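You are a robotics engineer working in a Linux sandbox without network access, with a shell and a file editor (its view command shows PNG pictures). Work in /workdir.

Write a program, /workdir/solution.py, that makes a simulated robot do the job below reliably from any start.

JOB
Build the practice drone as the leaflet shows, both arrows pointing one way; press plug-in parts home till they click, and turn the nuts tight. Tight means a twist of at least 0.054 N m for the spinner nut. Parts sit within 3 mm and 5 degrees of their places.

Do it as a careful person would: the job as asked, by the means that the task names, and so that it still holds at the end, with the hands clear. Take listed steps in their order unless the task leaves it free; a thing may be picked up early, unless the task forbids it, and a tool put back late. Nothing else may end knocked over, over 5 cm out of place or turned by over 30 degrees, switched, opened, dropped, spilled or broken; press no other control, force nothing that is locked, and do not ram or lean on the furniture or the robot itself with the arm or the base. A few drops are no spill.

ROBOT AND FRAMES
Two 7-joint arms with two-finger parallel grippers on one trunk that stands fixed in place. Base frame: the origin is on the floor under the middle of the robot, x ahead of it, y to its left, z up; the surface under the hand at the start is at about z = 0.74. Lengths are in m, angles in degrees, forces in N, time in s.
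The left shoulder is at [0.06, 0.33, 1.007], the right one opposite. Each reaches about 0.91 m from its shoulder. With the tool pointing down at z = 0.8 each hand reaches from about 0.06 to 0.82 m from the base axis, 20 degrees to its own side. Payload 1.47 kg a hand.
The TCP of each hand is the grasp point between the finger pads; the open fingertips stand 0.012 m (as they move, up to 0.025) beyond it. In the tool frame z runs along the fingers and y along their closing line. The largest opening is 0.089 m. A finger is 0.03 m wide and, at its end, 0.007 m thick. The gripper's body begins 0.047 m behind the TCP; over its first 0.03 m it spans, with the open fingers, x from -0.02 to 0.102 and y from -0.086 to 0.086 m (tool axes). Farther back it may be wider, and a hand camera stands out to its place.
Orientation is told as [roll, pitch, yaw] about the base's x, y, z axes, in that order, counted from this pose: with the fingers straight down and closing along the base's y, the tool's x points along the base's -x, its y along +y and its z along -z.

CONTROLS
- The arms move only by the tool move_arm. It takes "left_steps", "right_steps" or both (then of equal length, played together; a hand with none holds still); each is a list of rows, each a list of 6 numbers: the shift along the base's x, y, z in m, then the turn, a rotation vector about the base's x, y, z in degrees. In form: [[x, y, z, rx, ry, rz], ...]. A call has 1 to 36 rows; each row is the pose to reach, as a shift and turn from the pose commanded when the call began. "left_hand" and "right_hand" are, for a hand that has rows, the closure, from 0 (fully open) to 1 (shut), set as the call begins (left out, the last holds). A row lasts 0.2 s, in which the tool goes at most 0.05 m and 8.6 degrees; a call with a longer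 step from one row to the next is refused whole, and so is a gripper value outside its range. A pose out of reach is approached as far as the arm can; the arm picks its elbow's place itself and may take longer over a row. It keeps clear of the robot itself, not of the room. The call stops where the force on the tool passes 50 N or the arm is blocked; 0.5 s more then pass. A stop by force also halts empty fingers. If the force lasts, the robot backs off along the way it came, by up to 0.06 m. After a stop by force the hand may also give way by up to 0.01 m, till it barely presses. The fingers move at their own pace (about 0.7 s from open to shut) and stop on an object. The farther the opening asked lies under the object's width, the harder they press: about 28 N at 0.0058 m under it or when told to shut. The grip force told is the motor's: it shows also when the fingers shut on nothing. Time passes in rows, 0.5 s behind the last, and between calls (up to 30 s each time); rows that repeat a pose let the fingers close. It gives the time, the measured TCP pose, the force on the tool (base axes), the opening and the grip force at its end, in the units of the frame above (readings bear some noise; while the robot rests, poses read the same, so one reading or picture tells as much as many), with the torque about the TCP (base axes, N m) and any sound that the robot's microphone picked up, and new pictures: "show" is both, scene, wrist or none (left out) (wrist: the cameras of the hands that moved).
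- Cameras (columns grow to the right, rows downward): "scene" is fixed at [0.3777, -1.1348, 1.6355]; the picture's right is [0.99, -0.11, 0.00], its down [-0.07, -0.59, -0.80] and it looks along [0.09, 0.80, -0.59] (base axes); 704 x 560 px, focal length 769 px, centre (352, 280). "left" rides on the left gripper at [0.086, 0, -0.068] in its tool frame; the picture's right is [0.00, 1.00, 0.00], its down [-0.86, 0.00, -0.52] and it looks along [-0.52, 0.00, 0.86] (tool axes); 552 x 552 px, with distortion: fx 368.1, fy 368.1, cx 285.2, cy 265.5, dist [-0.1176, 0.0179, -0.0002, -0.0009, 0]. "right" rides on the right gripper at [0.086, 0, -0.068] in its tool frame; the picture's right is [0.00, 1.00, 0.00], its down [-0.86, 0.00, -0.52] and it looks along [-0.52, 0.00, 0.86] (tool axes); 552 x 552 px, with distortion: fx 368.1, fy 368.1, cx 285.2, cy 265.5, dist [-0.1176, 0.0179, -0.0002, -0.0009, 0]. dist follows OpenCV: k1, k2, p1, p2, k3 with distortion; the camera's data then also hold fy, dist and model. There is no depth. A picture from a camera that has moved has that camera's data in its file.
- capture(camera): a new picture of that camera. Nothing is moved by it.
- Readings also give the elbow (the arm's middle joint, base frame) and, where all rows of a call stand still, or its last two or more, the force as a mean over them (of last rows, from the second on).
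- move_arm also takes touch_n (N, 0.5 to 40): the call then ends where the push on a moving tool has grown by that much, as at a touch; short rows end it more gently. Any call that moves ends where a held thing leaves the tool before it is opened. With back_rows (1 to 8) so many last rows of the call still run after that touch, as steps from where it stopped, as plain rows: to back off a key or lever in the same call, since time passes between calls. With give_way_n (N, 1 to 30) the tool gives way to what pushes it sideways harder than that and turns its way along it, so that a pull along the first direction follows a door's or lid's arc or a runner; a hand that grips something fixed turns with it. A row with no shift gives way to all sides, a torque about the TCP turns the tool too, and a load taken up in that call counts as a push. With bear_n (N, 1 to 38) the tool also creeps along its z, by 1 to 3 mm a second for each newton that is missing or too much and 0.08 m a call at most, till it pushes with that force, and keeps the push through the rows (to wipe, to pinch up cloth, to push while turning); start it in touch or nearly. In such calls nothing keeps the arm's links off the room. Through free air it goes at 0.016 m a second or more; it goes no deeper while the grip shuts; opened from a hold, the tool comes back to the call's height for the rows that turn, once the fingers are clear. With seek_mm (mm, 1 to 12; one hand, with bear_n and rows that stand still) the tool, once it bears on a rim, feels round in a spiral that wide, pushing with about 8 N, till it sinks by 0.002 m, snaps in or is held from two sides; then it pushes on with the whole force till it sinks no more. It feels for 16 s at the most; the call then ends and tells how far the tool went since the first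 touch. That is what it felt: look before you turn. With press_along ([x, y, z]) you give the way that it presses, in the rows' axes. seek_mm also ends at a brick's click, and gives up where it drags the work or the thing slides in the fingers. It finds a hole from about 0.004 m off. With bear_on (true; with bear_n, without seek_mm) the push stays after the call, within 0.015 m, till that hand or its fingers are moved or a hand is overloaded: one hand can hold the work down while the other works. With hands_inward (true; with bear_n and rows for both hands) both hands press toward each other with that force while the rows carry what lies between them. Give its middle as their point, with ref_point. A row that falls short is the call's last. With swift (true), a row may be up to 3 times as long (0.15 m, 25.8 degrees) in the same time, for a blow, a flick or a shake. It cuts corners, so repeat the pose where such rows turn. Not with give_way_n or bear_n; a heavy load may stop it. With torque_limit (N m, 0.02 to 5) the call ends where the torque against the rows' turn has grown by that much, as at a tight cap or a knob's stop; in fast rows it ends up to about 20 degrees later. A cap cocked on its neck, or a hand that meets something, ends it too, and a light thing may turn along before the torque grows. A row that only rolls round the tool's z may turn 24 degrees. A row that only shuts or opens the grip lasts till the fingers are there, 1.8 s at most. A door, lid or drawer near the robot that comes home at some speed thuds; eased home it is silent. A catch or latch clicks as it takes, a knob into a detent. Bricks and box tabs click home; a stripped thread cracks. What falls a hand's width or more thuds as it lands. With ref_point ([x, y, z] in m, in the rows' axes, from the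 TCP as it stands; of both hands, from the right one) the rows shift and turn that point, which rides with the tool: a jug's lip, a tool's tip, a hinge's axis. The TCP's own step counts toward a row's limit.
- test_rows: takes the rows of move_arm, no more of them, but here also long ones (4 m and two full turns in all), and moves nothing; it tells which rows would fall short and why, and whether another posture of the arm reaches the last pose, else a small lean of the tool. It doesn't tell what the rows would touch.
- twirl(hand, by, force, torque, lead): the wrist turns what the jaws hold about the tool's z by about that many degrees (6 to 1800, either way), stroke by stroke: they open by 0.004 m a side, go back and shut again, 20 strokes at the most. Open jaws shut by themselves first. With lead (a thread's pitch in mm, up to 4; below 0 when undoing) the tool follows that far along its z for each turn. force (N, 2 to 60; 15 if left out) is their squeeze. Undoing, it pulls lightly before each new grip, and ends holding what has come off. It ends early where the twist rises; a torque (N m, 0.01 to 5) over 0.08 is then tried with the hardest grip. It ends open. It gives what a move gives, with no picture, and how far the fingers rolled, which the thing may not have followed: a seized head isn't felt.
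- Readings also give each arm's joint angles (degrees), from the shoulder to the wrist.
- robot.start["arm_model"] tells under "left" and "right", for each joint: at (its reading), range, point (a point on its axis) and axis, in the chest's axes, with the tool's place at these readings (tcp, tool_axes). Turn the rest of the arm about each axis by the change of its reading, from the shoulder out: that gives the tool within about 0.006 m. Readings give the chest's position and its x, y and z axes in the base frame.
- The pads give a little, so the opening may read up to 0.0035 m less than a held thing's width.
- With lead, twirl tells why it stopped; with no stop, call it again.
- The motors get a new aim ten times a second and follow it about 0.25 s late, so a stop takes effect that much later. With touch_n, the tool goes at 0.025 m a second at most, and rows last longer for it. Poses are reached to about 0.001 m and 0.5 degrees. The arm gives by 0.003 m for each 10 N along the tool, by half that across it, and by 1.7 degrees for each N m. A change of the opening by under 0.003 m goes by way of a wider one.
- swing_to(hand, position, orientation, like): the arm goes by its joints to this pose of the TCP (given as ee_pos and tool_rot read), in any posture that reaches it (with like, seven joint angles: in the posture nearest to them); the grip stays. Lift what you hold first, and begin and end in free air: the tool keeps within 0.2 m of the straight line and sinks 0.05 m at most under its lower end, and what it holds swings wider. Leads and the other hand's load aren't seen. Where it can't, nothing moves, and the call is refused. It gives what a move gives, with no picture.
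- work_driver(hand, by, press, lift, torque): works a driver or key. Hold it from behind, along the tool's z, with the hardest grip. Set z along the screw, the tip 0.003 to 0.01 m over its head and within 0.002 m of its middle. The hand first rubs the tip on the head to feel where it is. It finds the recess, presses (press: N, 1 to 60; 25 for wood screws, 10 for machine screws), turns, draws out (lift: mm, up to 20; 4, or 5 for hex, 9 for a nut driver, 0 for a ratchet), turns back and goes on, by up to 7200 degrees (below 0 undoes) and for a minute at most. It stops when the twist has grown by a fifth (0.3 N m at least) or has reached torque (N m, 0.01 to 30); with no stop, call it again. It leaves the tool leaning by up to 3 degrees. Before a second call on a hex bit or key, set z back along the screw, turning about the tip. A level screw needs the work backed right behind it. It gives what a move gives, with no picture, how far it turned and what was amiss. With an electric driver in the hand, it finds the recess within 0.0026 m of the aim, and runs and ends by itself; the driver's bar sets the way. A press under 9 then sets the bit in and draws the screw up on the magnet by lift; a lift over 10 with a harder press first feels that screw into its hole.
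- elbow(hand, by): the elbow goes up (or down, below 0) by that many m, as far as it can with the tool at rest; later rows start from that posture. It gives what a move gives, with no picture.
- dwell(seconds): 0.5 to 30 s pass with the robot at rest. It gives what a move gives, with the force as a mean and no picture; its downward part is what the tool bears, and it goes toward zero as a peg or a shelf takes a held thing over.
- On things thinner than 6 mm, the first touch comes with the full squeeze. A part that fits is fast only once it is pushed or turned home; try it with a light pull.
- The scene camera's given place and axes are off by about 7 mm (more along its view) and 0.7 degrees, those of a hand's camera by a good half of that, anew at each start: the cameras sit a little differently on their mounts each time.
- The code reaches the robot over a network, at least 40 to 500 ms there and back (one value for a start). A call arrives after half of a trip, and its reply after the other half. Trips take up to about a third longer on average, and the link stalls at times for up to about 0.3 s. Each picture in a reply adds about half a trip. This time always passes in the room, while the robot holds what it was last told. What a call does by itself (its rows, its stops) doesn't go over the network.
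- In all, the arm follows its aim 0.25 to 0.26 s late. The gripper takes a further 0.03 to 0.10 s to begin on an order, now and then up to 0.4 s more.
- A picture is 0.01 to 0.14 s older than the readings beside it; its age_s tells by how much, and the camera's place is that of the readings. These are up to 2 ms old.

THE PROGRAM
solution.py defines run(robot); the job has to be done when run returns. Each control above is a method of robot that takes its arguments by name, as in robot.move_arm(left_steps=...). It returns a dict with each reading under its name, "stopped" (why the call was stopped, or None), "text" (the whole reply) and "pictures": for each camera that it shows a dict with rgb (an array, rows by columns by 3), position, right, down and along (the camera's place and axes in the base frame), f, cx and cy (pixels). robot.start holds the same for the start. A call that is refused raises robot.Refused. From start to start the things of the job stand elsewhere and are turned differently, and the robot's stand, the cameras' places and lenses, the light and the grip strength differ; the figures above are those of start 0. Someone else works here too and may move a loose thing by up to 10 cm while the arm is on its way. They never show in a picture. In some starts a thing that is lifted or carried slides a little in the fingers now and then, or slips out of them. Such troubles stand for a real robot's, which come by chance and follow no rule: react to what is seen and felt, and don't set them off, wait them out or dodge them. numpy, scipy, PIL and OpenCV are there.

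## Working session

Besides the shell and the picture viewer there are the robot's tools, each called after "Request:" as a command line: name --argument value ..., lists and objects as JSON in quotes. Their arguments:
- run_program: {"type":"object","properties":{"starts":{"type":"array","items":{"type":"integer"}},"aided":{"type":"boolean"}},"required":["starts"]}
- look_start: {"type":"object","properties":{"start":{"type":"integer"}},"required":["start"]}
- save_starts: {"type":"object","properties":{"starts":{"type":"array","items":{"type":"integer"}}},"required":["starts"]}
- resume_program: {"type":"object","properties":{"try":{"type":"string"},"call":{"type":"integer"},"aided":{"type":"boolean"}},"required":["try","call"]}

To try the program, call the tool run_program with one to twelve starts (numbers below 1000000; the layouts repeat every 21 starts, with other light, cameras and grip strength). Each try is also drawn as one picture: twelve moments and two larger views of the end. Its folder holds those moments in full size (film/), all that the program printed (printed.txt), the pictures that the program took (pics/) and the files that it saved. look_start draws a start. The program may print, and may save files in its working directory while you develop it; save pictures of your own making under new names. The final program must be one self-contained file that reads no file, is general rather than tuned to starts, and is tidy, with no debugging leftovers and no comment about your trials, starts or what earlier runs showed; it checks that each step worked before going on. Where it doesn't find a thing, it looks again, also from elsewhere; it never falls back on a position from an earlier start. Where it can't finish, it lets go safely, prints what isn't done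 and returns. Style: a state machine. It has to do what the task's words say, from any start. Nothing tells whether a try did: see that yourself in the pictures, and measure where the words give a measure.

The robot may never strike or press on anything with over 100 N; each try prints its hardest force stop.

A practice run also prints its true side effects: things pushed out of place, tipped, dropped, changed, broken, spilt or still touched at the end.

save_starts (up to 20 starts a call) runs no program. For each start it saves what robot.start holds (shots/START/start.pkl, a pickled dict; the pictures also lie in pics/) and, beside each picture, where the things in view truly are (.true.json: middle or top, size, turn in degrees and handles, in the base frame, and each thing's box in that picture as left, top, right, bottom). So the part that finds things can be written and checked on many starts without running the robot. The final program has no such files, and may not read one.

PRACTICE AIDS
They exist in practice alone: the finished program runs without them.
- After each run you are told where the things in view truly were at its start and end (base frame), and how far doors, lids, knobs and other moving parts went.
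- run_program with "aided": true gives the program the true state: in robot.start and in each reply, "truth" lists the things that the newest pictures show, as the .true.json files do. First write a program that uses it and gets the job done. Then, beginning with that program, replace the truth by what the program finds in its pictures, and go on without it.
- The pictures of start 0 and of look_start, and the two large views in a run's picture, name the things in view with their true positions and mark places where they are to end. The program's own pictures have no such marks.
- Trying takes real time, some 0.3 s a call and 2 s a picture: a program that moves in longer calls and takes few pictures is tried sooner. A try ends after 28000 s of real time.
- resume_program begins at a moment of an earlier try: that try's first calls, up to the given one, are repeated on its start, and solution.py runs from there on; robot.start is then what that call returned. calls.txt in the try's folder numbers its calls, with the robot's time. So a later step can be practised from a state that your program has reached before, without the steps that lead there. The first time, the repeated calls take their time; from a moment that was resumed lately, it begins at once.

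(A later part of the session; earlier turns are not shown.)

View /workdir/tmp/a.png

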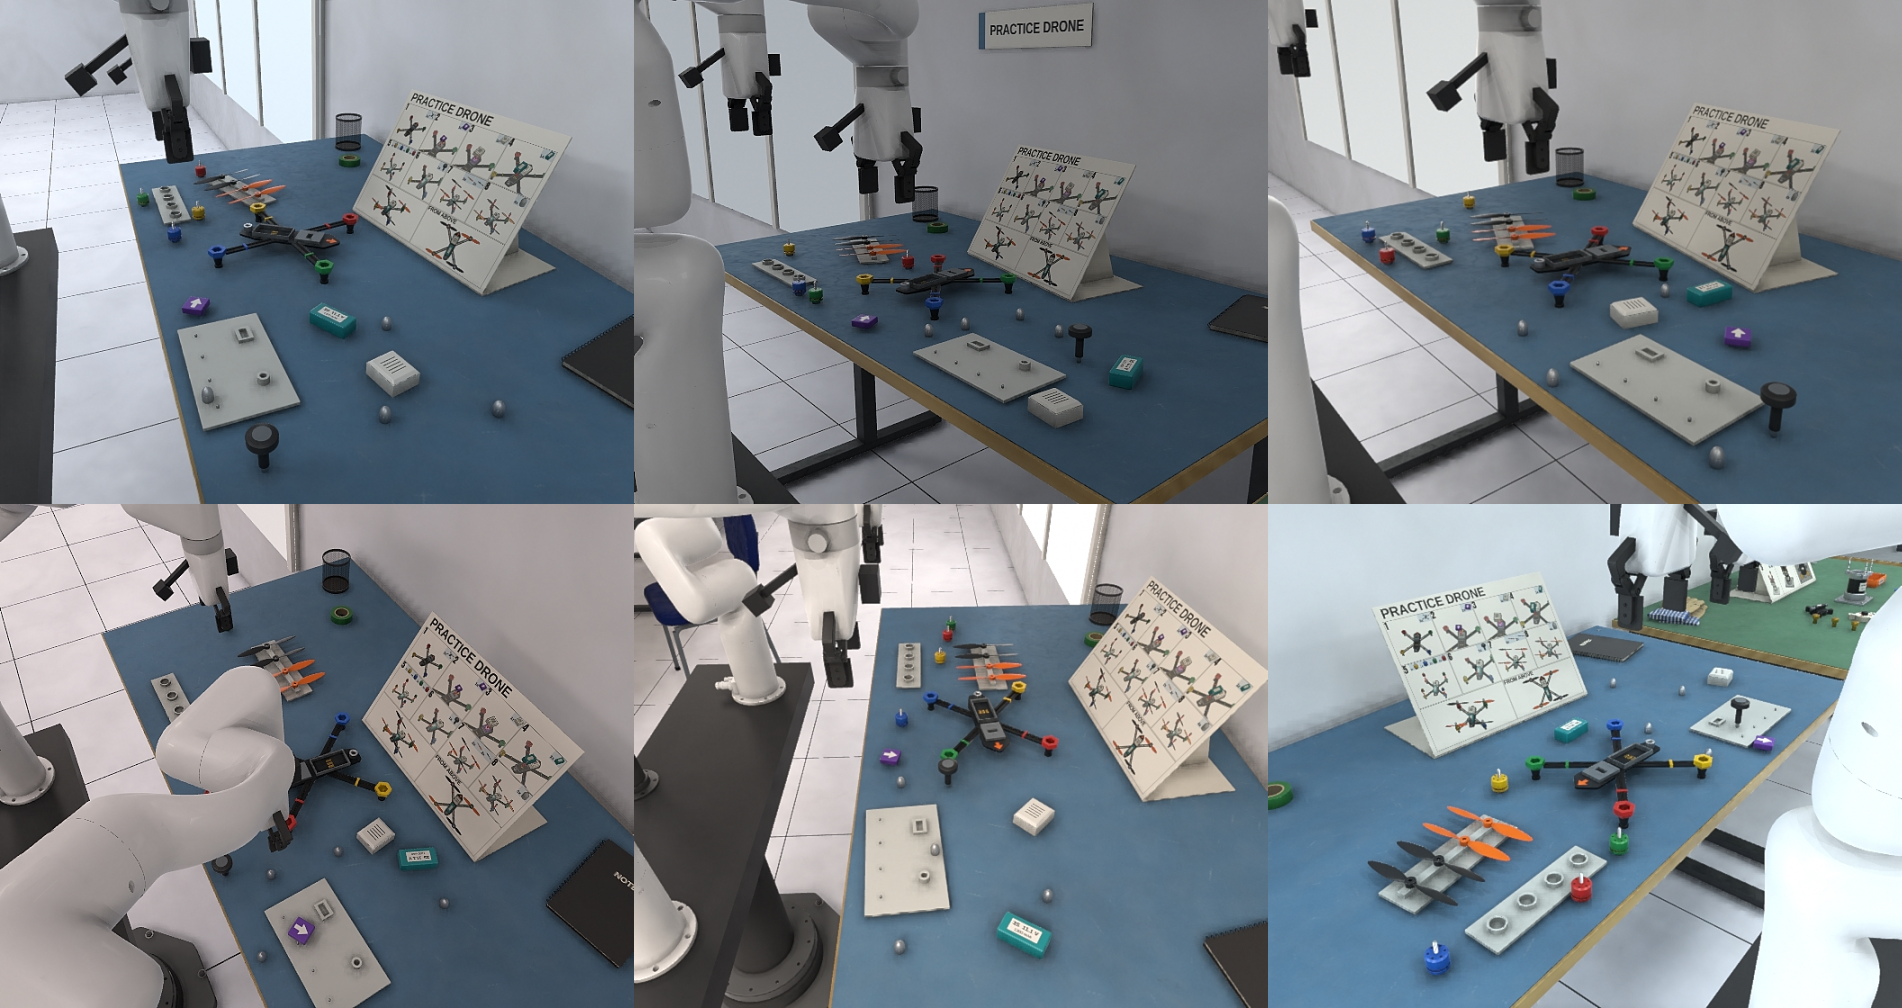

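View /workdir/tmp/b.png

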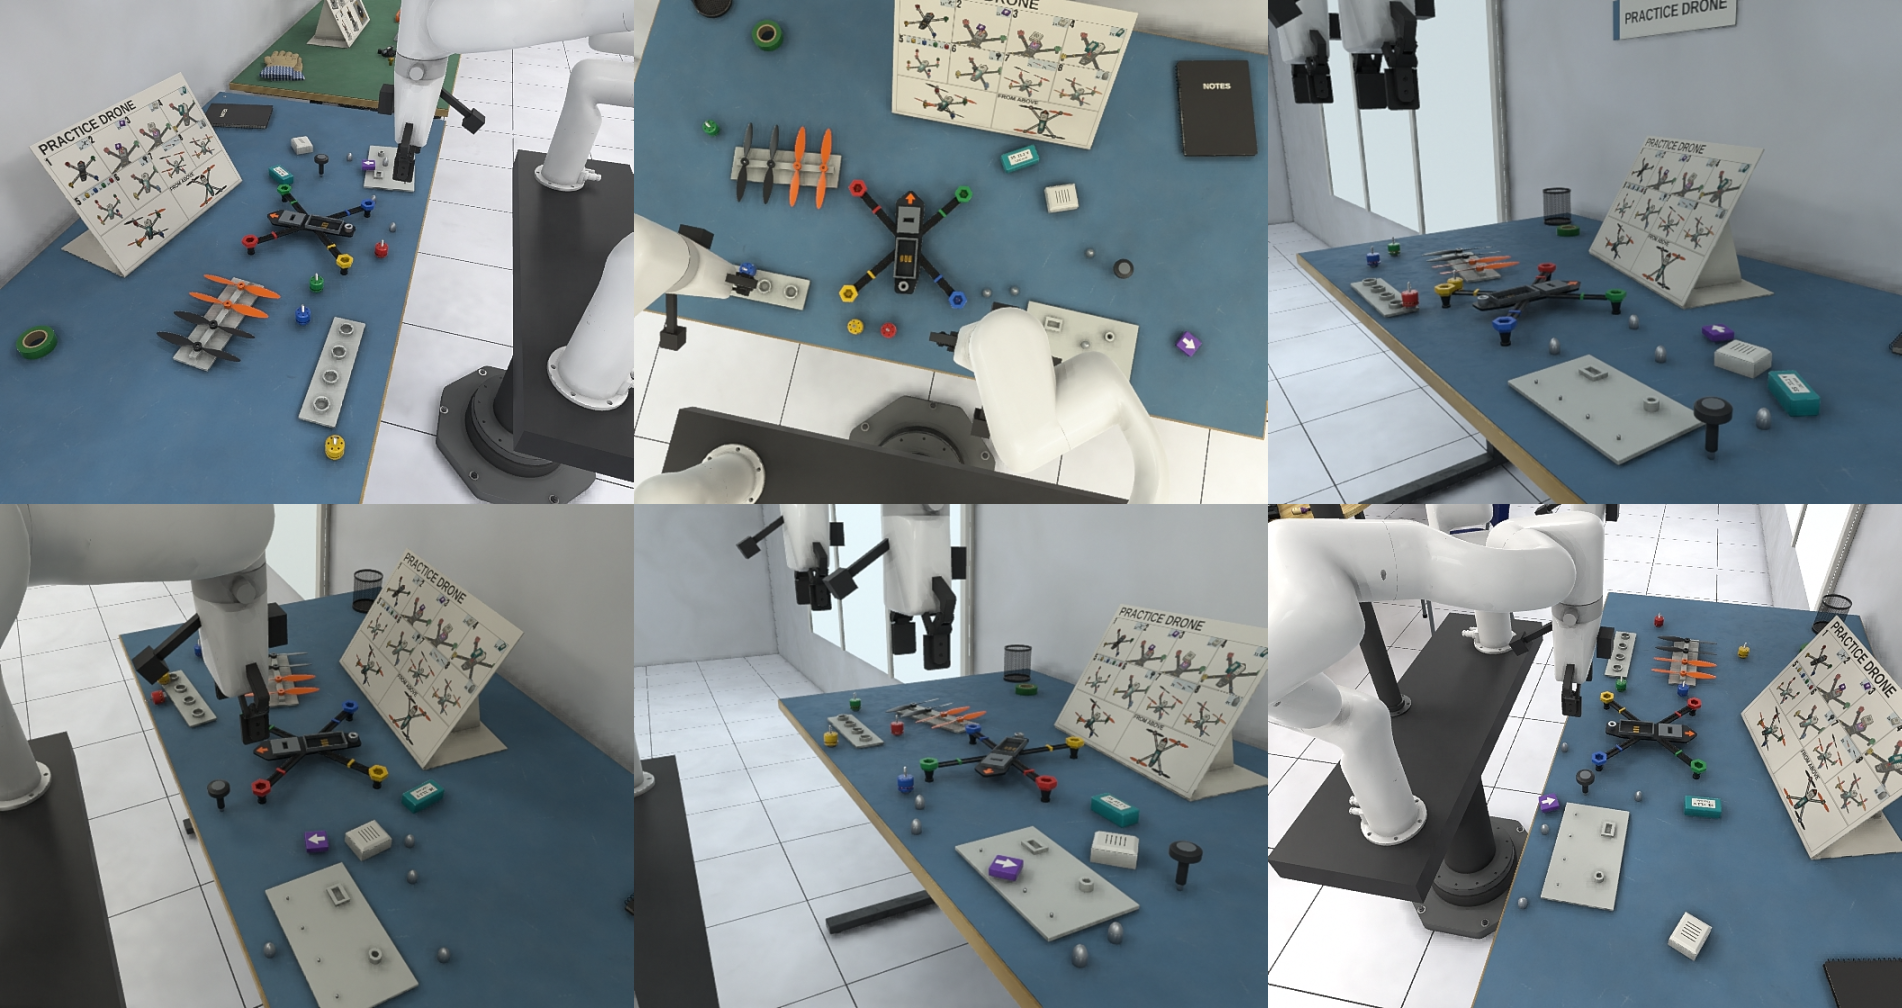

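View /workdir/tmp/c.png

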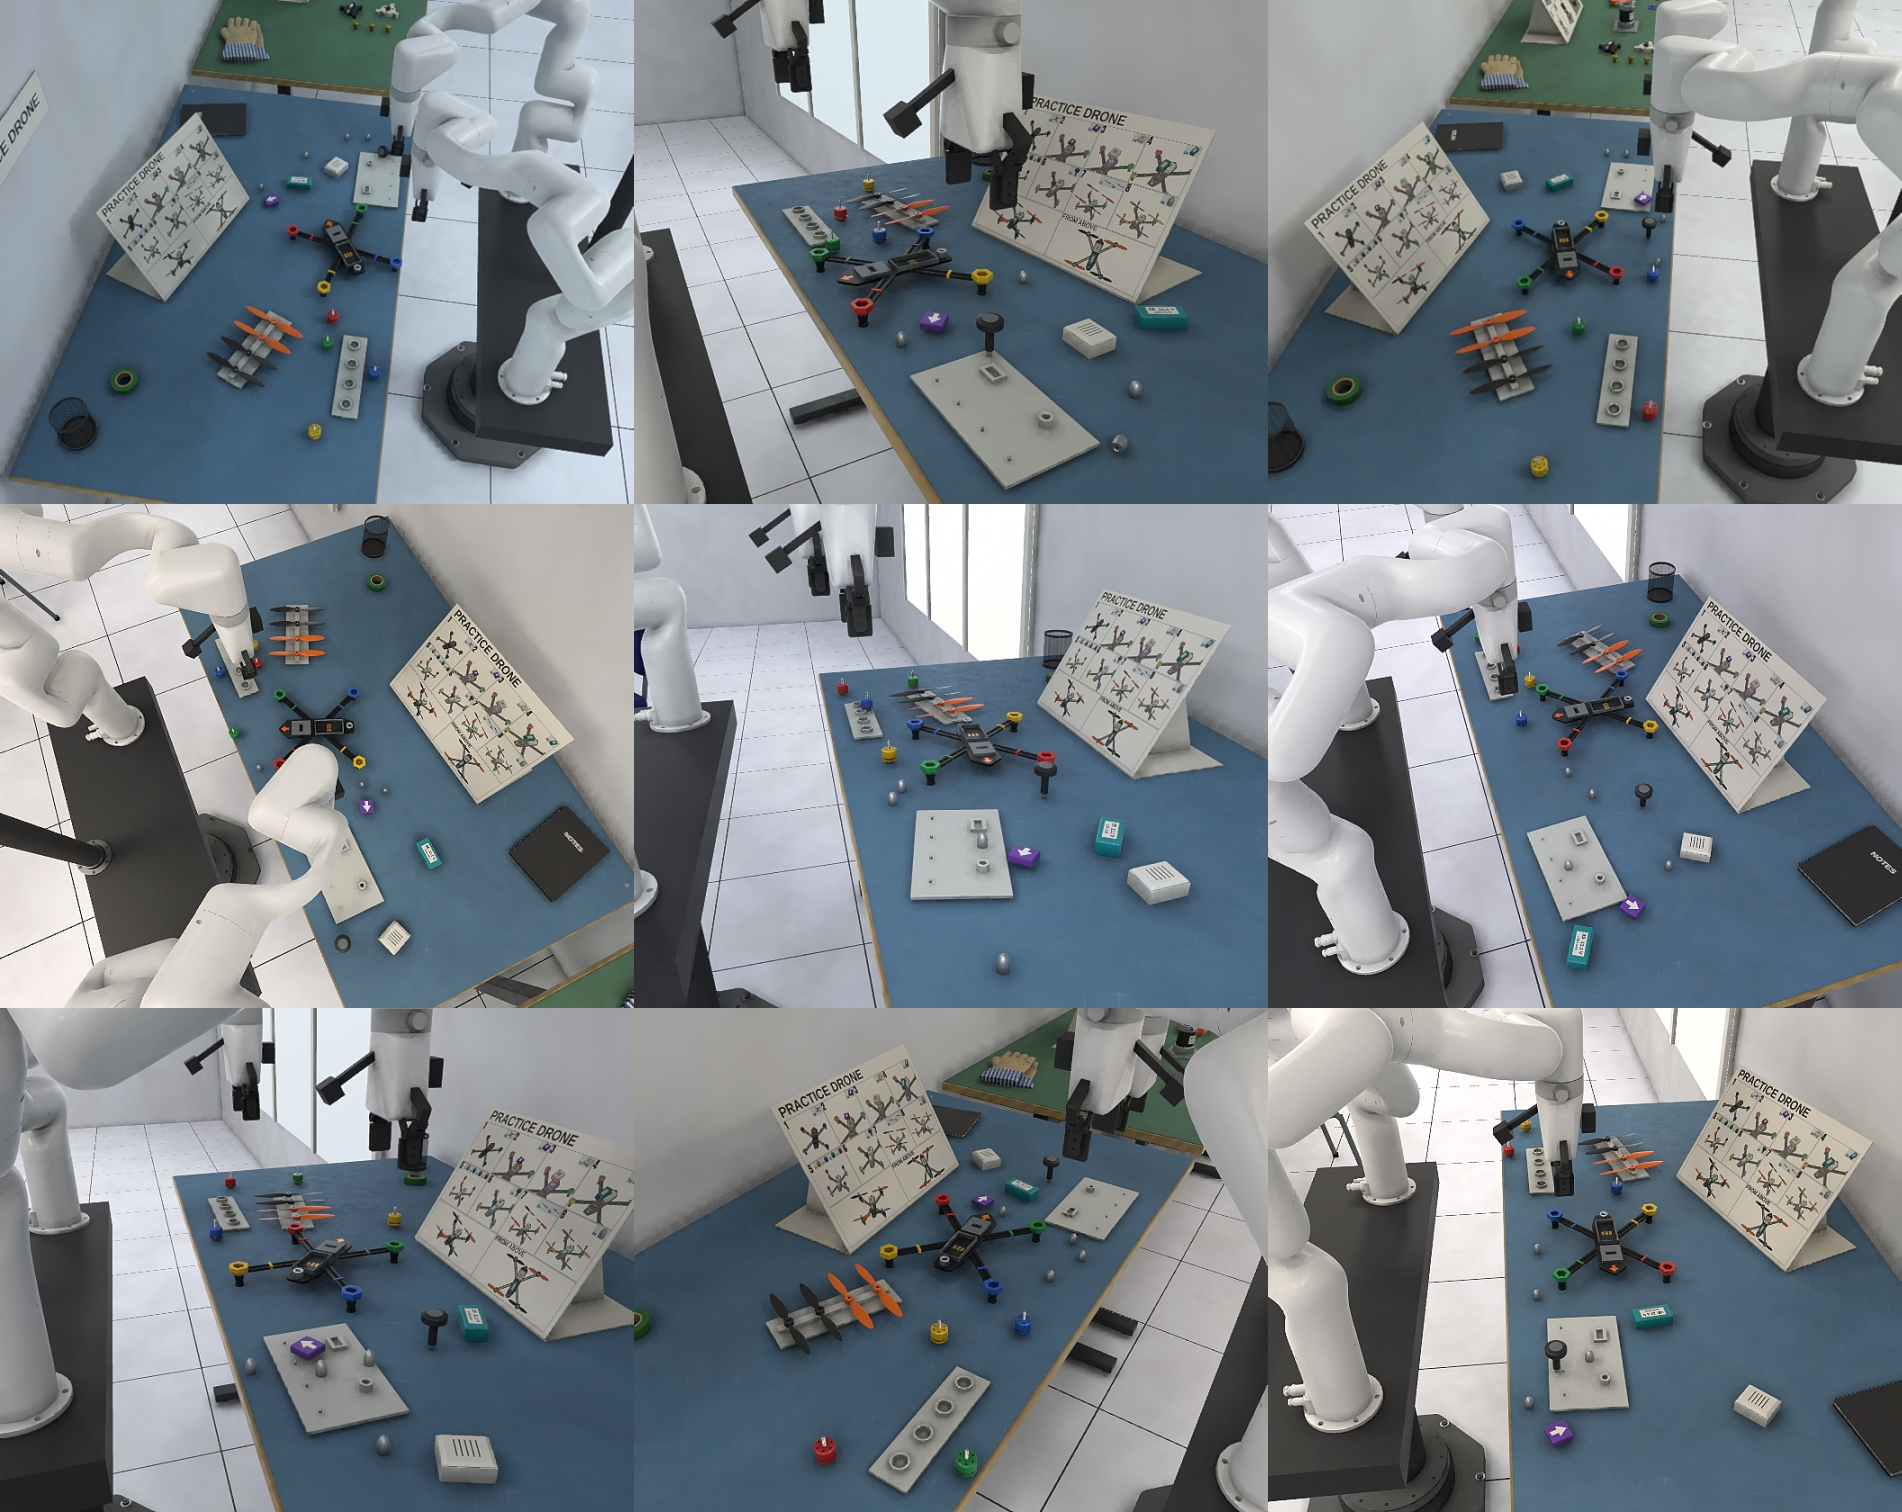

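```bash
cd /workdir; cat > dev/base0.py <<'E'
import numpy as np, cv2, pickle, time
from scipy.spatial.transform import Rotation as Rot
R0=np.diag([-1.,1,-1])
CAM_P=np.array([0.086,0,-0.068])
def rpy(r=0,p=0,y=0): return Rot.from_euler('xyz',[r,p,y],degrees=True).as_matrix()@R0
def rv(v): return Rot.from_rotvec(np.asarray(v,float),degrees=True).as_matrix()
class Bot:
    def __init__(s,robot):
        s.r=robot; s.last=dict(robot.start); s.n=0
    def upd(s,o):
        s.last.update(o); return o
    def pos(s,h): return np.array(s.last[h+'_ee_pos'],float)
    def rot(s,h): return rpy(*s.last[h+'_tool_rot'])
    def goto(s,h,p,R=None,step=0.04,hand=None,hold=0,**kw):
        p0,Ra=s.pos(h),s.rot(h)
        if R is None: R=Ra
        d=np.array(p)-p0; w=Rot.from_matrix(R@Ra.T).as_rotvec(degrees=True)
        n=int(max(1,np.ceil(np.linalg.norm(d)/step),np.ceil(np.linalg.norm(w)/8)))
        n=min(n,36-hold)
        rows=[list(np.r_[d,w]*min(1,(i+1)/n)) for i in range(n+hold)]
        if hand is not None: kw[h+'_hand']=hand
        o=s.upd(s.r.move_arm(**{h+'_steps':rows},**kw))
        if o['stopped']: print('STOP',o['stopped'])
        return o
    def rel(s,h,d,w=(0,0,0),n=1,hold=0,hand=None,**kw):
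        rows=[list(np.r_[d,w]*min(1,(i+1)/n)) for i in range(n+hold)]
        if hand is not None: kw[h+'_hand']=hand
        o=s.upd(s.r.move_arm(**{h+'_steps':rows},**kw))
        return o
    def snap(s,h,name):
        o=s.r.capture(camera=h); pic=o['pictures'][h]
        pickle.dump(dict(pic=pic,read={k:v for k,v in {**s.last,**o}.items() if k!='pictures'}),open(name+'.pkl','wb'))
        cv2.imwrite(name+'.png',pic['rgb'][:,:,::-1])
        return o
    def look(s,h,target,dist,pitch=0,yaw=0):
        R=rpy(0,pitch,yaw); a=R@np.array([-0.5177,0,0.8556])
        p=np.array(target)-a*dist-R@CAM_P
        return s.goto(h,p,R)
E
python3 - <<'E'
import pickle,numpy as np
s=pickle.load(open('/workdir/shots/0/start.pkl','rb'))
p=s['pictures']['scene']
def bp(u,v,z):
    d=p['along']+p['right']*(u-p['cx'])/p['f']+p['down']*(v-p['cy'])/p['f']
    return p['position']+d*(z-p['position'][2])/d[2]
print(bp(452,202,.74),bp(578,293,.74))
for z in (.95,1.0,1.03): print(bp(528,66,z),bp(671,149,z))
print(bp(321,405,.748),bp(258,114,.74),bp(272,550,.74),bp(490,104,.74))
E
cat > dev/e1.py <<'E'
def run(robot):
    b=Bot(robot)
    print([a for a in dir(robot) if not a.startswith('_')])
    print(robot.start.get('truth'))
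    o=b.goto('left',[0.45,0.45,1.02]); print(o['text']); print(o.keys())
    o=b.look('right',[0.9,0.13,0.88],0.36,pitch=-25,yaw=20); print(o['text'])
    o=b.snap('right','leaf0'); print(o['text']); print(o.keys())
E
cat dev/base0.py dev/e1.py > solution.py
```

```text
[0.77207154 0.34015346 0.74      ] [ 0.93851722 -0.02056141  0.74      ]
[0.99877385 0.60017758 0.95      ] [1.14703892 0.14433896 0.95      ]
[0.95347305 0.47362925 1.        ] [1.09092375 0.05103925 1.        ]
[0.92629258 0.39770025 1.03      ] [ 1.05725465 -0.00494057  1.03      ]
[ 0.42550616 -0.26839162  0.748     ] [0.34115658 0.8664469  0.74      ] [ 0.34013152 -0.51819585  0.74      ] [0.99617468 0.86060742 0.74      ]
```

```bash
cd /workdir; cat > dev/e1.py <<'E'
def run(robot):
    b=Bot(robot)
    print([a for a in dir(robot) if not a.startswith('_')])
    print(robot.start.get('truth'))
    o=b.goto('right',[0.45,-0.3,1.02]); print(o['text']); print(o.keys())
    A=np.array([0.772,0.34,0.74]);B=np.array([0.9385,-0.02,0.74]);up=np.array([0.125,0.055,0.3])
    o=b.look('left',(A+B)/2+up/2,0.36,pitch=-32,yaw=24.7); print(o['text'])
    o=b.snap('left','leaf0'); print(o['text']); print(o.keys())
    k=1
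    for v in (0.75,0.45,0.2):
        for u in ((0.14,0.38,0.62,0.86) if v>0.3 else (0.28,0.72)):
            o=b.look('left',A+(B-A)*u+up*v,0.175,pitch=-32,yaw=24.7); print(o['left_ee_pos'],o['left_tool_rot'])
            b.snap('left','leaf%d'%k);k+=1
E
cat dev/base0.py dev/e1.py > solution.py
```

```text
(no output)
```

Request:
run_program --starts '[0]' --aided true

```text
start 0: the program ran to its end; ended at 16 s after 23 calls; force stops 0; side effects: none; picture: runs/003_start0/film.png
truly, at the start (base frame, m): practice drone frame middle [0.551, 0.032, 0.761], turned 179.0 degrees; black propeller middle [0.612, 0.5, 0.761], turned 15.0 degrees; orange propeller middle [0.639, 0.395, 0.761], turned 15.0 degrees; black propeller middle [0.626, 0.447, 0.761], turned 15.0 degrees; orange propeller middle [0.653, 0.343, 0.761], turned 15.0 degrees; red motor middle [0.35, 0.47, 0.763], turned -163.0 degrees; green motor middle [0.46, 0.542, 0.763], turned -59.0 degrees; blue motor middle [0.602, 0.26, 0.763], turned -10.0 degrees; yellow motor middle [0.4, 0.606, 0.763], turned -96.0 degrees; spinner nut middle [0.392, -0.101, 0.751], turned 153.0 degrees; spinner nut middle [0.401, 0.048, 0.751], turned -93.0 degrees; spinner nut middle [0.365, -0.371, 0.751], turned -77.0 degrees; spinner nut middle [0.475, -0.284, 0.759], turned 132.0 degrees; flight controller middle [0.409, -0.439, 0.749], turned -69.0 degrees; white canopy middle [0.736, -0.419, 0.753], turned -136.0 degrees; flight battery middle [0.604, -0.191, 0.752], turned 95.0 degrees
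truly, at the end (base frame, m): practice drone frame middle [0.551, 0.032, 0.761], turned 179.0 degrees; black propeller middle [0.612, 0.5, 0.761], turned 15.0 degrees; orange propeller middle [0.639, 0.395, 0.761], turned 15.0 degrees; black propeller middle [0.626, 0.447, 0.761], turned 15.0 degrees; orange propeller middle [0.653, 0.343, 0.761], turned 15.0 degrees; red motor middle [0.35, 0.47, 0.763], turned -163.0 degrees; blue motor middle [0.602, 0.26, 0.763], turned -10.0 degrees; spinner nut middle [0.392, -0.101, 0.751], turned 153.0 degrees; spinner nut middle [0.401, 0.048, 0.751], turned -93.0 degrees; spinner nut middle [0.365, -0.371, 0.751], turned -77.0 degrees; spinner nut middle [0.475, -0.284, 0.759], turned 132.0 degrees; flight controller middle [0.409, -0.439, 0.749], turned -69.0 degrees; white canopy middle [0.736, -0.419, 0.753], turned -136.0 degrees; flight battery middle [0.604, -0.191, 0.752], turned 95.0 degrees; antenna mast middle [0.416, -0.306, 0.778], turned -123.0 degrees; small parts holder middle [0.468, -0.281, 0.75], turned -93.0 degrees
0.0, 0.01]
left_grip_width: 0.0888
left_gripper_force: 0.1
left_joint angles: [-56.4, -25.8, 48.0, 124.3, 19.7, 74.5, 163.2]
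left_elbow: [0.0387, 0.2274, 1.2851]
right_ee_pos: [0.4516, -0.3017, 1.0194]
right_tool_rot: [0.1, 0.0, 0.1]
right_contact_force: [0.0, 0.6, -0.5]
right_torque: [-0.02, 0.0, -0.02]
right_grip_width: 0.0887
right_gripper_force: 0.0
right_joint angles: [36.0, -18.9, -28.0, 125.0, -9.1, 72.0, -168.0]
right_elbow: [0.0341, -0.3845, 1.3015]
right joints allow a turn about the tool's z of: [350.0, -10.0]
chest position: [0.0001, 0.0, 1.0071]
chest axes: [[1.0, 0.0, 0.0], [0.0, 1.0, 0.0], [0.0, 0.0, 1.0]]
dict_keys(['stopped', 'text', 'time_s', 'left_ee_pos', 'left_tool_rot', 'left_contact_force', 'left_torque', 'left_grip_width', 'left_gripper_force', 'left_joint angles', 'left_elbow', 'right_ee_pos', 'right_tool_rot', 'right_contact_force', 'right_torque', 'right_grip_width', 'right_gripper_force', 'right_joint angles', 'right_elbow', "right joints allow a turn about the tool's z of", 'chest position', 'chest axes', 'truth', 'pictures'])
time_s: 3.9
left_ee_pos: [0.6451, 0.1629, 1.0328]
left_tool_rot: [1.6, -22.7, 17.1]
left_contact_force: [0.2, 0.1, 0.3]
left_torque: [0.01, 0.0, -0.03]
left_grip_width: 0.0888
left_gripper_force: 0.1
left_joint angles: [-110.0, -90.2, 55.4, 91.7, 89.4, 101.8, 175.6]
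left_elbow: [0.2024, 0.0692, 1.0357]
left hand out of reach, approached as far as the arm can: row 7 (row 7: joint 7 at its end (1 is at the shoulder); short by 0.026 m and 3.0 degrees)
right_ee_pos: [0.452, -0.3016, 1.0197]
right_tool_rot: [0.0, 0.0, 0.0]
right_contact_force: [0.3, 0.2, 0.6]
right_torque: [-0.01, -0.01, -0.01]
right_grip_width: 0.0887
right_gripper_force: 0.1
right_joint angles: [36.0, -18.8, -27.9, 124.9, -9.1, 72.0, -167.8]
right_elbow: [0.0339, -0.3791, 1.2984]
left joints allow a turn about the tool's z of: [350.0, 0.0]
chest position: [0.0001, 0.0, 1.0071]
chest axes: [[1.0, -0.0001, 0.0], [0.0001, 1.0, 0.0], [0.0, 0.0, 1.0]]
taken
dict_keys(['stopped', 'text', 'taken', 'truth', 'pictures'])
[0.6657, 0.1784, 1.0327] [1.3, -23.6, 17.6]
[0.6668, 0.1802, 1.0332] [1.3, -23.6, 17.6]
[0.6684, 0.1798, 1.033] [1.4, -23.6, 17.6]
[0.6695, 0.1801, 1.033] [1.3, -23.6, 17.6]
[0.6971, 0.2035, 1.0147] [1.3, -25.5, 18.6]
[0.6975, 0.2029, 1.0146] [1.3, -25.6, 18.5]
[0.6974, 0.2029, 1.0146] [1.3, -25.6, 18.5]
[0.6974, 0.2029, 1.0146] [1.3, -25.6, 18.5]
[0.6994, 0.203, 1.0116] [1.3, -25.6, 18.5]
[0.7003, 0.2018, 1.0108] [1.3, -25.7, 18.4]
```

```bash
cd /workdir; ls -R runs | head -70; cat runs/003_start0/calls.txt | head -8; head -c 1500 runs/003_start0/printed.txt
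```

```text
runs:
003_start0

runs/003_start0:
calls.txt
film
film.png
leaf0.pkl
leaf0.png
leaf1.pkl
leaf1.png
leaf10.pkl
leaf10.png
leaf2.pkl
leaf2.png
leaf3.pkl
leaf3.png
leaf4.pkl
leaf4.png
leaf5.pkl
leaf5.png
leaf6.pkl
leaf6.png
leaf7.pkl
leaf7.png
leaf8.pkl
leaf8.png
leaf9.pkl
leaf9.png
pics
printed.txt
solution.py

runs/003_start0/film:
00_0s.png
01_0s.png
02_6s.png
03_6s.png
04_6s.png
05_6s.png
06_11s.png
07_11s.png
08_11s.png
09_11s.png
10_16s.png
11_16s.png

runs/003_start0/pics:
000_left.json
000_left.png
000_right.json
000_right.png
000_scene.json
000_scene.png
003_left.json
003_left.png
006_left.json
006_left.png
008_left.json
008_left.png
010_left.json
010_left.png
012_left.json
012_left.png
014_left.json
014_left.png
017_left.json
017_left.png
019_left.json
019_left.png
1 1.6 s move_arm
2 3.9 s move_arm
3 4.0 s capture
4 5.6 s move_arm
5 5.7 s capture
6 7.3 s move_arm
7 7.4 s capture
8 8.3 s move_arm
['Refused', 'start']
[{'name': 'practice drone frame', 'centre': [0.551, 0.032, 0.761], 'size': [0.248, 0.243, 0.042], 'yaw': 179.0, 'tilt': 0, 'foot_top_z': [0.74, 0.782]}, {'name': 'black propeller', 'centre': [0.612, 0.5, 0.761], 'size': [0.17, 0.018, 0.009], 'yaw': 15.0, 'tilt': 0, 'foot_top_z': [0.756, 0.765]}, {'name': 'orange propeller', 'centre': [0.639, 0.395, 0.761], 'size': [0.17, 0.018, 0.009], 'yaw': 15.0, 'tilt': 0, 'foot_top_z': [0.756, 0.765]}, {'name': 'black propeller', 'centre': [0.626, 0.447, 0.761], 'size': [0.17, 0.018, 0.009], 'yaw': 15.0, 'tilt': 0, 'foot_top_z': [0.756, 0.765]}, {'name': 'orange propeller', 'centre': [0.653, 0.343, 0.761], 'size': [0.17, 0.018, 0.009], 'yaw': 15.0, 'tilt': 0, 'foot_top_z': [0.756, 0.765]}, {'name': 'red motor', 'centre': [0.35, 0.47, 0.763], 'size': [0.028, 0.028, 0.046], 'yaw': -163.0, 'tilt': 0, 'foot_top_z':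 [0.74, 0.786]}, {'name': 'green motor', 'centre': [0.46, 0.542, 0.763], 'size': [0.028, 0.028, 0.046], 'yaw': -59.0, 'tilt': 0, 'foot_top_z': [0.74, 0.786]}, {'name': 'blue motor', 'centre': [0.602, 0.26, 0.763], 'size': [0.028, 0.028, 0.046], 'yaw': -10.0, 'tilt': 0, 'foot_top_z': [0.74, 0.786]}, {'name': 'yellow motor', 'centre': [0.4, 0.606, 0.763], 'size': [0.028, 0.028, 0.046], 'yaw': -96.0, 'tilt': 0, 'foot_top_z': [0.74, 0.786]}, {'name': 'spinner nut', 'centre': [0.392, -0.101, 0.751], 'size': [0.016, 0.016, 0.022], 'yaw': 153.0, 'tilt': 0, 'foot_top_z': [0.74, 0.762]}, {'name': 'spinner nut', 'centre':
```

View /workdir/runs/003_start0/film.png

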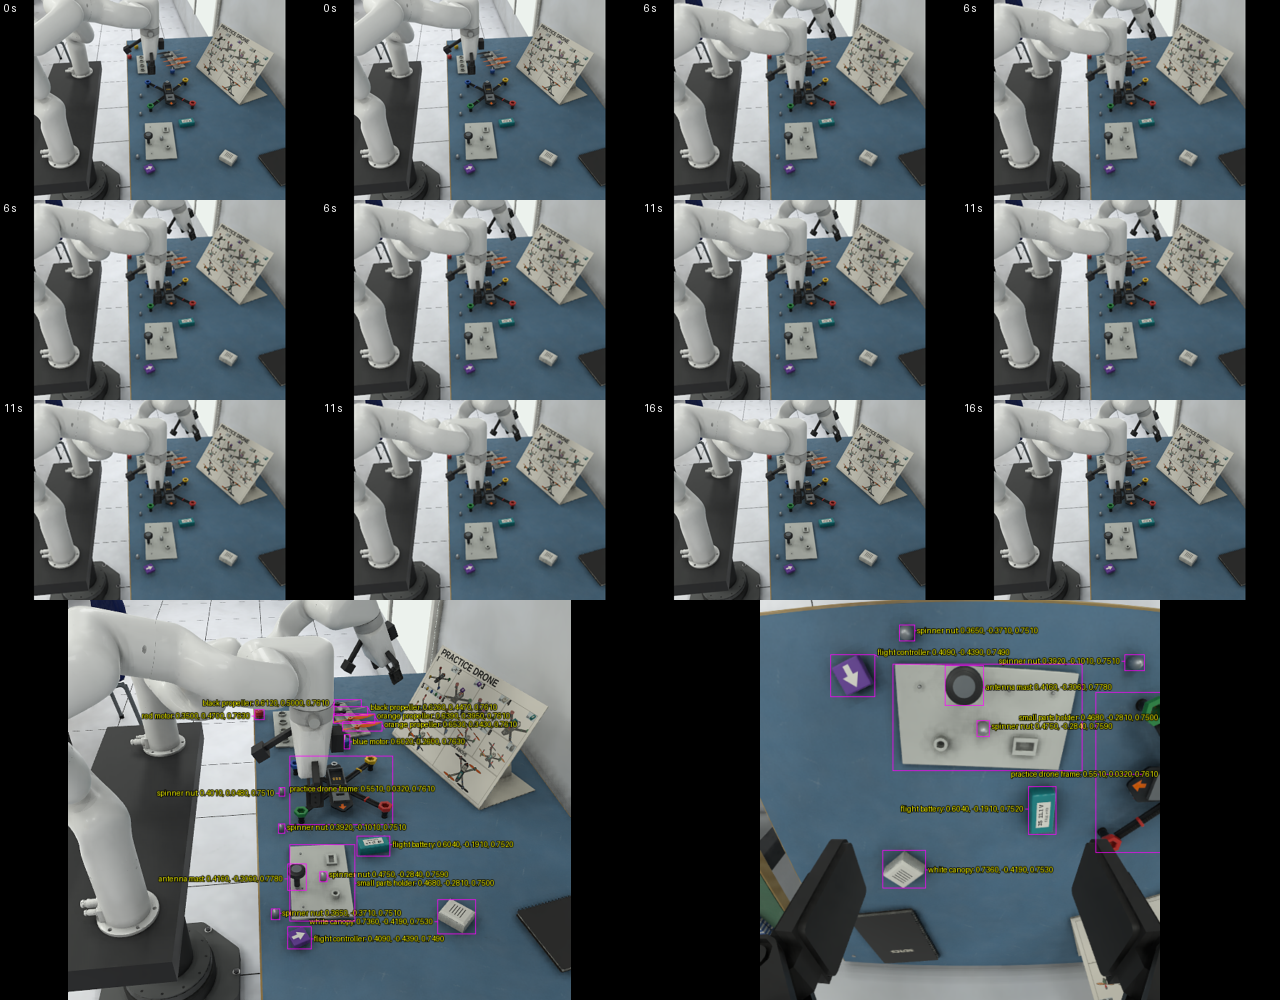

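```bash
cd /workdir; python3 -c "
import cv2
i=cv2.imread('runs/003_start0/leaf10.png')[::-1,::-1]
cv2.imwrite('tmp/a.png',cv2.resize(i,None,fx=2.5,fy=2.5,interpolation=cv2.INTER_CUBIC))"
python3 - <<'E'
import pickle
for k in range(21):
    s=pickle.load(open(f'/workdir/shots/{k}/start.pkl','rb'))
    print(k,s['left_ee_pos'],s['left_tool_rot'],s['left_joint angles'],s['right_ee_pos'],s['right_joint angles'],s['chest position'])
    for h in ('left','right'):
        p=s['pictures'][h]; print('   ',p['f'],p['cx'],p['cy'],p.get('dist'),p['position']-s[h+'_ee_pos'],p['along'],p['rgb'].shape)
E
```

```text
0 [0.4542, 0.3264, 1.0183] [0.0, 0.0, 0.0] [-56.4, -25.8, 48.0, 124.3, 19.7, 74.5, 163.2] [0.4454, -0.1256, 1.0343] [45.9, -8.6, -16.8, 114.8, -2.6, 73.5, -149.9] [0.0001, 0.0, 1.0071]
    368.1 285.2 265.5 [-0.1176  0.0179 -0.0002 -0.0009  0.    ] [-0.087  -0.0002  0.0682] [ 0.5177 -0.0009 -0.8555] (552, 552, 3)
    368.1 285.2 265.5 [-0.1176  0.0179 -0.0002 -0.0009  0.    ] [-0.0861 -0.0003  0.0677] [ 0.5177 -0.0011 -0.8556] (552, 552, 3)
1 [0.4394, 0.3031, 1.0008] [0.0, 0.0, 0.0] [51.7, -25.2, -41.0, 129.4, -17.2, 71.1, -160.8] [0.3848, -0.073, 1.0643] [39.2, -12.6, -0.7, 114.3, -0.2, 78.4, -141.5] [0.0, -0.0, 1.007]
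    368.1 285.2 265.5 [-0.1176  0.0179 -0.0002 -0.0009  0.    ] [-0.0868  0.0002  0.0682] [ 5.160e-01 -5.000e-04 -8.566e-01] (552, 552, 3)
    368.1 285.2 265.5 [-0.1176  0.0179 -0.0002 -0.0009  0.    ] [-0.0862 -0.0005  0.0675] [ 5.161e-01 -7.000e-04 -8.565e-01] (552, 552, 3)
2 [0.3601, 0.1533, 1.105] [0.0, 0.0, 0.0] [61.1, -27.3, -22.8, 117.8, -10.2, 87.7, -138.9] [0.4428, -0.1347, 1.0249] [54.4, -10.4, -25.3, 117.5, -4.7, 72.0, -149.0] [-0.0, -0.0, 1.007]
    368.1 285.2 265.5 [-0.1176  0.0179 -0.0002 -0.0009  0.    ] [-0.0864  0.0005  0.0679] [ 5.17e-01  8.00e-04 -8.56e-01] (552, 552, 3)
    368.1 285.2 265.5 [-0.1176  0.0179 -0.0002 -0.0009  0.    ] [-0.0869 -0.0002  0.0677] [ 5.171e-01  8.000e-04 -8.559e-01] (552, 552, 3)
3 [0.3779, 0.5735, 1.0832] [0.0, 0.0, 0.0] [-48.3, -15.3, 9.3, 113.5, 2.5, 81.6, 140.3] [0.4194, -0.1956, 1.0145] [80.5, -30.5, -49.4, 126.4, -23.4, 75.7, -138.6] [0.0001, -0.0001, 1.0071]
    368.1 285.2 265.5 [-0.1176  0.0179 -0.0002 -0.0009  0.    ] [-8.66e-02  1.00e-04  6.84e-02] [ 5.162e-01  7.000e-04 -8.564e-01] (552, 552, 3)
    368.1 285.2 265.5 [-0.1176  0.0179 -0.0002 -0.0009  0.    ] [-0.0865 -0.0008  0.0676] [ 5.161e-01  8.000e-04 -8.565e-01] (552, 552, 3)
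4 [0.5501, 0.3308, 1.0129] [0.0, -0.1, 0.1] [105.3, -42.8, -81.3, 103.6, -42.3, 85.7, -149.0] [0.4366, -0.1527, 1.0029] [83.3, -19.5, -51.7, 122.6, -16.2, 70.5, -141.2] [0.0001, 0.0001, 1.0071]
    368.1 285.2 265.5 [-0.1176  0.0179 -0.0002 -0.0009  0.    ] [-0.0871  0.0003  0.0681] [ 0.5186  0.0013 -0.855 ] (552, 552, 3)
    368.1 285.2 265.5 [-0.1176  0.0179 -0.0002 -0.0009  0.    ] [-0.0865 -0.0007  0.0676] [ 5.181e-01  5.000e-04 -8.553e-01] (552, 552, 3)
5 [0.3778, 0.2671, 1.1] [0.0, 0.0, 0.0] [33.3, -30.9, -15.8, 122.3, -8.0, 87.6, -160.0] [0.3661, -0.1396, 1.0914] [59.0, -24.7, -21.0, 118.6, -8.7, 84.7, -139.5] [-0.0, -0.0001, 1.0069]
    368.1 285.2 265.5 [-0.1176  0.0179 -0.0002 -0.0009  0.    ] [-8.68e-02 -1.00e-04  6.83e-02] [ 5.169e-01 -4.000e-04 -8.560e-01] (552, 552, 3)
    368.1 285.2 265.5 [-0.1176  0.0179 -0.0002 -0.0009  0.    ] [-0.0862 -0.0003  0.0679] [ 5.169e-01 -5.000e-04 -8.560e-01] (552, 552, 3)
6 [0.3738, 0.1172, 1.1068] [0.0, 0.0, 0.0] [60.4, -20.3, -20.9, 112.7, -7.1, 86.3, -138.9] [0.4188, -0.197, 1.0628] [81.0, -30.8, -47.0, 119.2, -22.2, 83.4, -138.9] [0.0003, 0.0, 1.0071]
    368.1 285.2 265.5 [-0.1176  0.0179 -0.0002 -0.0009  0.    ] [-0.0868  0.      0.068 ] [ 5.171e-01 -3.000e-04 -8.560e-01] (552, 552, 3)
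    368.1 285.2 265.5 [-0.1176  0.0179 -0.0002 -0.0009  0.    ] [-0.0868 -0.0003  0.0674] [ 5.175e-01 -6.000e-04 -8.557e-01] (552, 552, 3)
7 [0.4203, 0.1937, 1.0275] [0.0, 0.0, 0.0] [38.6, -18.8, -15.5, 125.2, -5.2, 73.0, -154.6] [0.4335, -0.1628, 1.0521] [85.3, -23.9, -50.7, 116.6, -18.7, 79.5, -139.4] [0.0, -0.0002, 1.0069]
    368.1 285.2 265.5 [-0.1176  0.0179 -0.0002 -0.0009  0.    ] [-0.0866 -0.0004  0.0684] [ 5.175e-01  7.000e-04 -8.556e-01] (552, 552, 3)
    368.1 285.2 265.5 [-0.1176  0.0179 -0.0002 -0.0009  0.    ] [-0.0864  0.0002  0.0676] [ 5.188e-01 -2.000e-04 -8.549e-01] (552, 552, 3)
8 [0.4048, 0.3375, 1.0436] [0.0, 0.0, 0.0] [72.2, -50.5, -49.5, 126.6, -35.9, 91.3, -145.4] [0.3823, -0.0849, 1.084] [46.3, -14.4, -7.8, 112.6, -2.0, 81.7, -140.9] [-0.0001, 0.0003, 1.007]
    368.1 285.2 265.5 [-0.1176  0.0179 -0.0002 -0.0009  0.    ] [-0.0866 -0.0005  0.0682] [ 5.179e-01  6.000e-04 -8.555e-01] (552, 552, 3)
    368.1 285.2 265.5 [-0.1176  0.0179 -0.0002 -0.0009  0.    ] [-0.0861  0.0003  0.0676] [ 5.178e-01  4.000e-04 -8.555e-01] (552, 552, 3)
9 [0.3872, 0.2535, 1.1031] [0.0, -0.1, 0.1] [83.6, -46.0, -43.6, 118.1, -30.1, 97.6, -134.2] [0.3798, -0.095, 1.0972] [46.3, -15.7, -8.5, 111.6, -2.3, 83.9, -141.5] [-0.0, 0.0001, 1.0072]
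    368.1 285.2 265.5 [-0.1176  0.0179 -0.0002 -0.0009  0.    ] [-0.0867 -0.0003  0.0679] [ 5.196e-01  3.000e-04 -8.544e-01] (552, 552, 3)
    368.1 285.2 265.5 [-0.1176  0.0179 -0.0002 -0.0009  0.    ] [-0.0861 -0.0003  0.0678] [ 5.178e-01 -6.000e-04 -8.555e-01] (552, 552, 3)
10 [0.471, 0.299, 1.0364] [0.0, 0.0, 0.0] [32.6, -14.4, -25.2, 119.0, -6.3, 74.2, -170.2] [0.3899, -0.0372, 1.0545] [37.6, -7.5, 3.7, 110.7, 0.5, 76.8, -138.9] [-0.0, 0.0, 1.0071]
    368.1 285.2 265.5 [-0.1176  0.0179 -0.0002 -0.0009  0.    ] [-0.0866  0.0004  0.0683] [ 0.5176  0.0016 -0.8556] (552, 552, 3)
    368.1 285.2 265.5 [-0.1176  0.0179 -0.0002 -0.0009  0.    ] [-0.0862 -0.0006  0.0678] [ 0.5173  0.0017 -0.8558] (552, 552, 3)
11 [0.4072, 0.22, 1.0522] [0.0, -0.1, 0.0] [83.0, -38.8, -48.1, 123.3, -27.9, 85.5, -135.5] [0.4481, -0.1151, 1.0212] [35.7, -6.7, -6.4, 115.3, -0.8, 71.3, -150.4] [-0.0001, -0.0001, 1.007]
    368.1 285.2 265.5 [-0.1176  0.0179 -0.0002 -0.0009  0.    ] [-8.69e-02 -1.00e-04  6.81e-02] [ 5.183e-01  3.000e-04 -8.552e-01] (552, 552, 3)
    368.1 285.2 265.5 [-0.1176  0.0179 -0.0002 -0.0009  0.    ] [-0.0861 -0.0004  0.0677] [ 0.5177  0.     -0.8556] (552, 552, 3)
12 [0.3679, 0.1344, 1.1015] [0.0, 0.0, 0.0] [60.9, -23.7, -22.1, 116.0, -8.7, 86.2, -138.9] [0.4122, -0.2105, 1.0263] [78.9, -34.0, -47.7, 126.6, -24.9, 78.9, -138.4] [0.0003, 0.0, 1.0071]
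    368.1 285.2 265.5 [-0.1176  0.0179 -0.0002 -0.0009  0.    ] [-0.0868  0.      0.0681] [ 5.182e-01  8.000e-04 -8.553e-01] (552, 552, 3)
    368.1 285.2 265.5 [-0.1176  0.0179 -0.0002 -0.0009  0.    ] [-0.0864 -0.0005  0.0678] [ 5.184e-01  7.000e-04 -8.551e-01] (552, 552, 3)
13 [0.3692, 0.1309, 1.1061] [0.0, 0.0, 0.0] [60.7, -22.8, -21.7, 114.7, -8.3, 86.7, -138.9] [0.4322, -0.1656, 1.0193] [82.7, -23.2, -50.6, 122.0, -18.5, 74.1, -140.2] [0.0001, 0.0001, 1.0069]
    368.1 285.2 265.5 [-0.1176  0.0179 -0.0002 -0.0009  0.    ] [-0.0865  0.      0.0679] [ 5.166e-01  7.000e-04 -8.562e-01] (552, 552, 3)
    368.1 285.2 265.5 [-0.1176  0.0179 -0.0002 -0.0009  0.    ] [-0.087   0.0003  0.0675] [ 0.5165  0.0009 -0.8563] (552, 552, 3)
14 [0.37, 0.1279, 1.0773] [0.0, 0.0, 0.0] [61.0, -23.1, -22.4, 119.6, -8.7, 82.1, -138.5] [0.4604, -0.3022, 1.0145] [69.6, -28.6, -54.8, 123.3, -23.8, 75.4, -155.4] [-0.0, 0.0001, 1.0072]
    368.1 285.2 265.5 [-0.1176  0.0179 -0.0002 -0.0009  0.    ] [-0.0863 -0.0003  0.0681] [ 5.169e-01 -4.000e-04 -8.560e-01] (552, 552, 3)
    368.1 285.2 265.5 [-0.1176  0.0179 -0.0002 -0.0009  0.    ] [-0.0865  0.0006  0.0676] [ 5.171e-01 -4.000e-04 -8.560e-01] (552, 552, 3)
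15 [0.4163, 0.2025, 1.0752] [0.0, 0.0, 0.0] [37.8, -20.3, -14.9, 118.7, -5.2, 81.0, -155.4] [0.4291, -0.1731, 1.0001] [82.5, -24.6, -51.5, 125.6, -20.2, 71.4, -139.7] [0.0, -0.0001, 1.007]
    368.1 285.2 265.5 [-0.1176  0.0179 -0.0002 -0.0009  0.    ] [-0.0872 -0.0002  0.0683] [ 5.156e-01  7.000e-04 -8.569e-01] (552, 552, 3)
    368.1 285.2 265.5 [-0.1176  0.0179 -0.0002 -0.0009  0.    ] [-0.0861  0.      0.0674] [ 5.160e-01  6.000e-04 -8.566e-01] (552, 552, 3)
16 [0.4209, 0.1927, 1.0527] [0.0, 0.0, 0.0] [38.6, -18.8, -15.1, 121.2, -5.0, 77.1, -154.6] [0.4272, -0.1774, 1.0017] [82.1, -25.8, -51.2, 126.0, -20.9, 72.0, -139.5] [0.0, 0.0, 1.0071]
    368.1 285.2 265.5 [-0.1176  0.0179 -0.0002 -0.0009  0.    ] [-0.0869 -0.0001  0.068 ] [ 5.169e-01  1.000e-04 -8.561e-01] (552, 552, 3)
    368.1 285.2 265.5 [-0.1176  0.0179 -0.0002 -0.0009  0.    ] [-8.58e-02  1.00e-04  6.75e-02] [ 5.175e-01  7.000e-04 -8.557e-01] (552, 552, 3)
17 [0.3814, 0.0883, 1.0611] [0.0, 0.0, 0.0] [49.6, -15.2, -11.0, 117.0, -3.0, 78.0, -140.4] [0.4138, -0.208, 1.053] [79.7, -33.3, -46.5, 122.1, -23.7, 82.9, -138.6] [-0.0001, -0.0, 1.0069]
    368.1 285.2 265.5 [-0.1176  0.0179 -0.0002 -0.0009  0.    ] [-0.0862 -0.0005  0.0682] [ 0.5166 -0.0014 -0.8562] (552, 552, 3)
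    368.1 285.2 265.5 [-0.1176  0.0179 -0.0002 -0.0009  0.    ] [-0.087   0.0004  0.0677] [ 0.5169 -0.0021 -0.8561] (552, 552, 3)
18 [0.3459, 0.1838, 1.1083] [0.0, 0.0, 0.0] [51.8, -31.6, -17.3, 121.1, -9.0, 89.3, -143.0] [0.3776, -0.103, 1.1059] [46.3, -16.8, -8.9, 111.1, -2.6, 85.5, -142.0] [-0.0002, -0.0002, 1.007]
    368.1 285.2 265.5 [-0.1176  0.0179 -0.0002 -0.0009  0.    ] [-0.0868  0.0003  0.0682] [ 5.160e-01 -4.000e-04 -8.566e-01] (552, 552, 3)
    368.1 285.2 265.5 [-0.1176  0.0179 -0.0002 -0.0009  0.    ] [-0.0859 -0.0004  0.0676] [ 5.165e-01 -5.000e-04 -8.563e-01] (552, 552, 3)
19 [0.4471, 0.1191, 1.0084] [0.0, 0.0, 0.0] [26.9, -6.8, 1.6, 117.6, 0.2, 69.2, -151.6] [0.5689, -0.2904, 1.0172] [115.1, -39.9, -87.3, 98.5, -40.0, 85.1, -147.3] [-0.0, 0.0001, 1.007]
    368.1 285.2 265.5 [-0.1176  0.0179 -0.0002 -0.0009  0.    ] [-0.0867  0.0004  0.068 ] [ 0.5178  0.0017 -0.8555] (552, 552, 3)
    368.1 285.2 265.5 [-0.1176  0.0179 -0.0002 -0.0009  0.    ] [-0.0864 -0.0004  0.0676] [ 0.519   0.0017 -0.8547] (552, 552, 3)
20 [0.3997, 0.2332, 1.1054] [0.0, -0.1, 0.0] [84.7, -40.9, -45.1, 115.5, -27.8, 95.2, -135.3] [0.4507, -0.1057, 1.0005] [30.0, -4.8, -0.2, 116.8, 0.0, 68.1, -150.1] [-0.0001, 0.0001, 1.007]
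    368.1 285.2 265.5 [-0.1176  0.0179 -0.0002 -0.0009  0.    ] [-0.0862  0.0001  0.0683] [ 5.178e-01 -3.000e-04 -8.555e-01] (552, 552, 3)
    368.1 285.2 265.5 [-0.1176  0.0179 -0.0002 -0.0009  0.    ] [-0.0873  0.0003  0.0677] [ 0.5166 -0.0009 -0.8563] (552, 552, 3)
```

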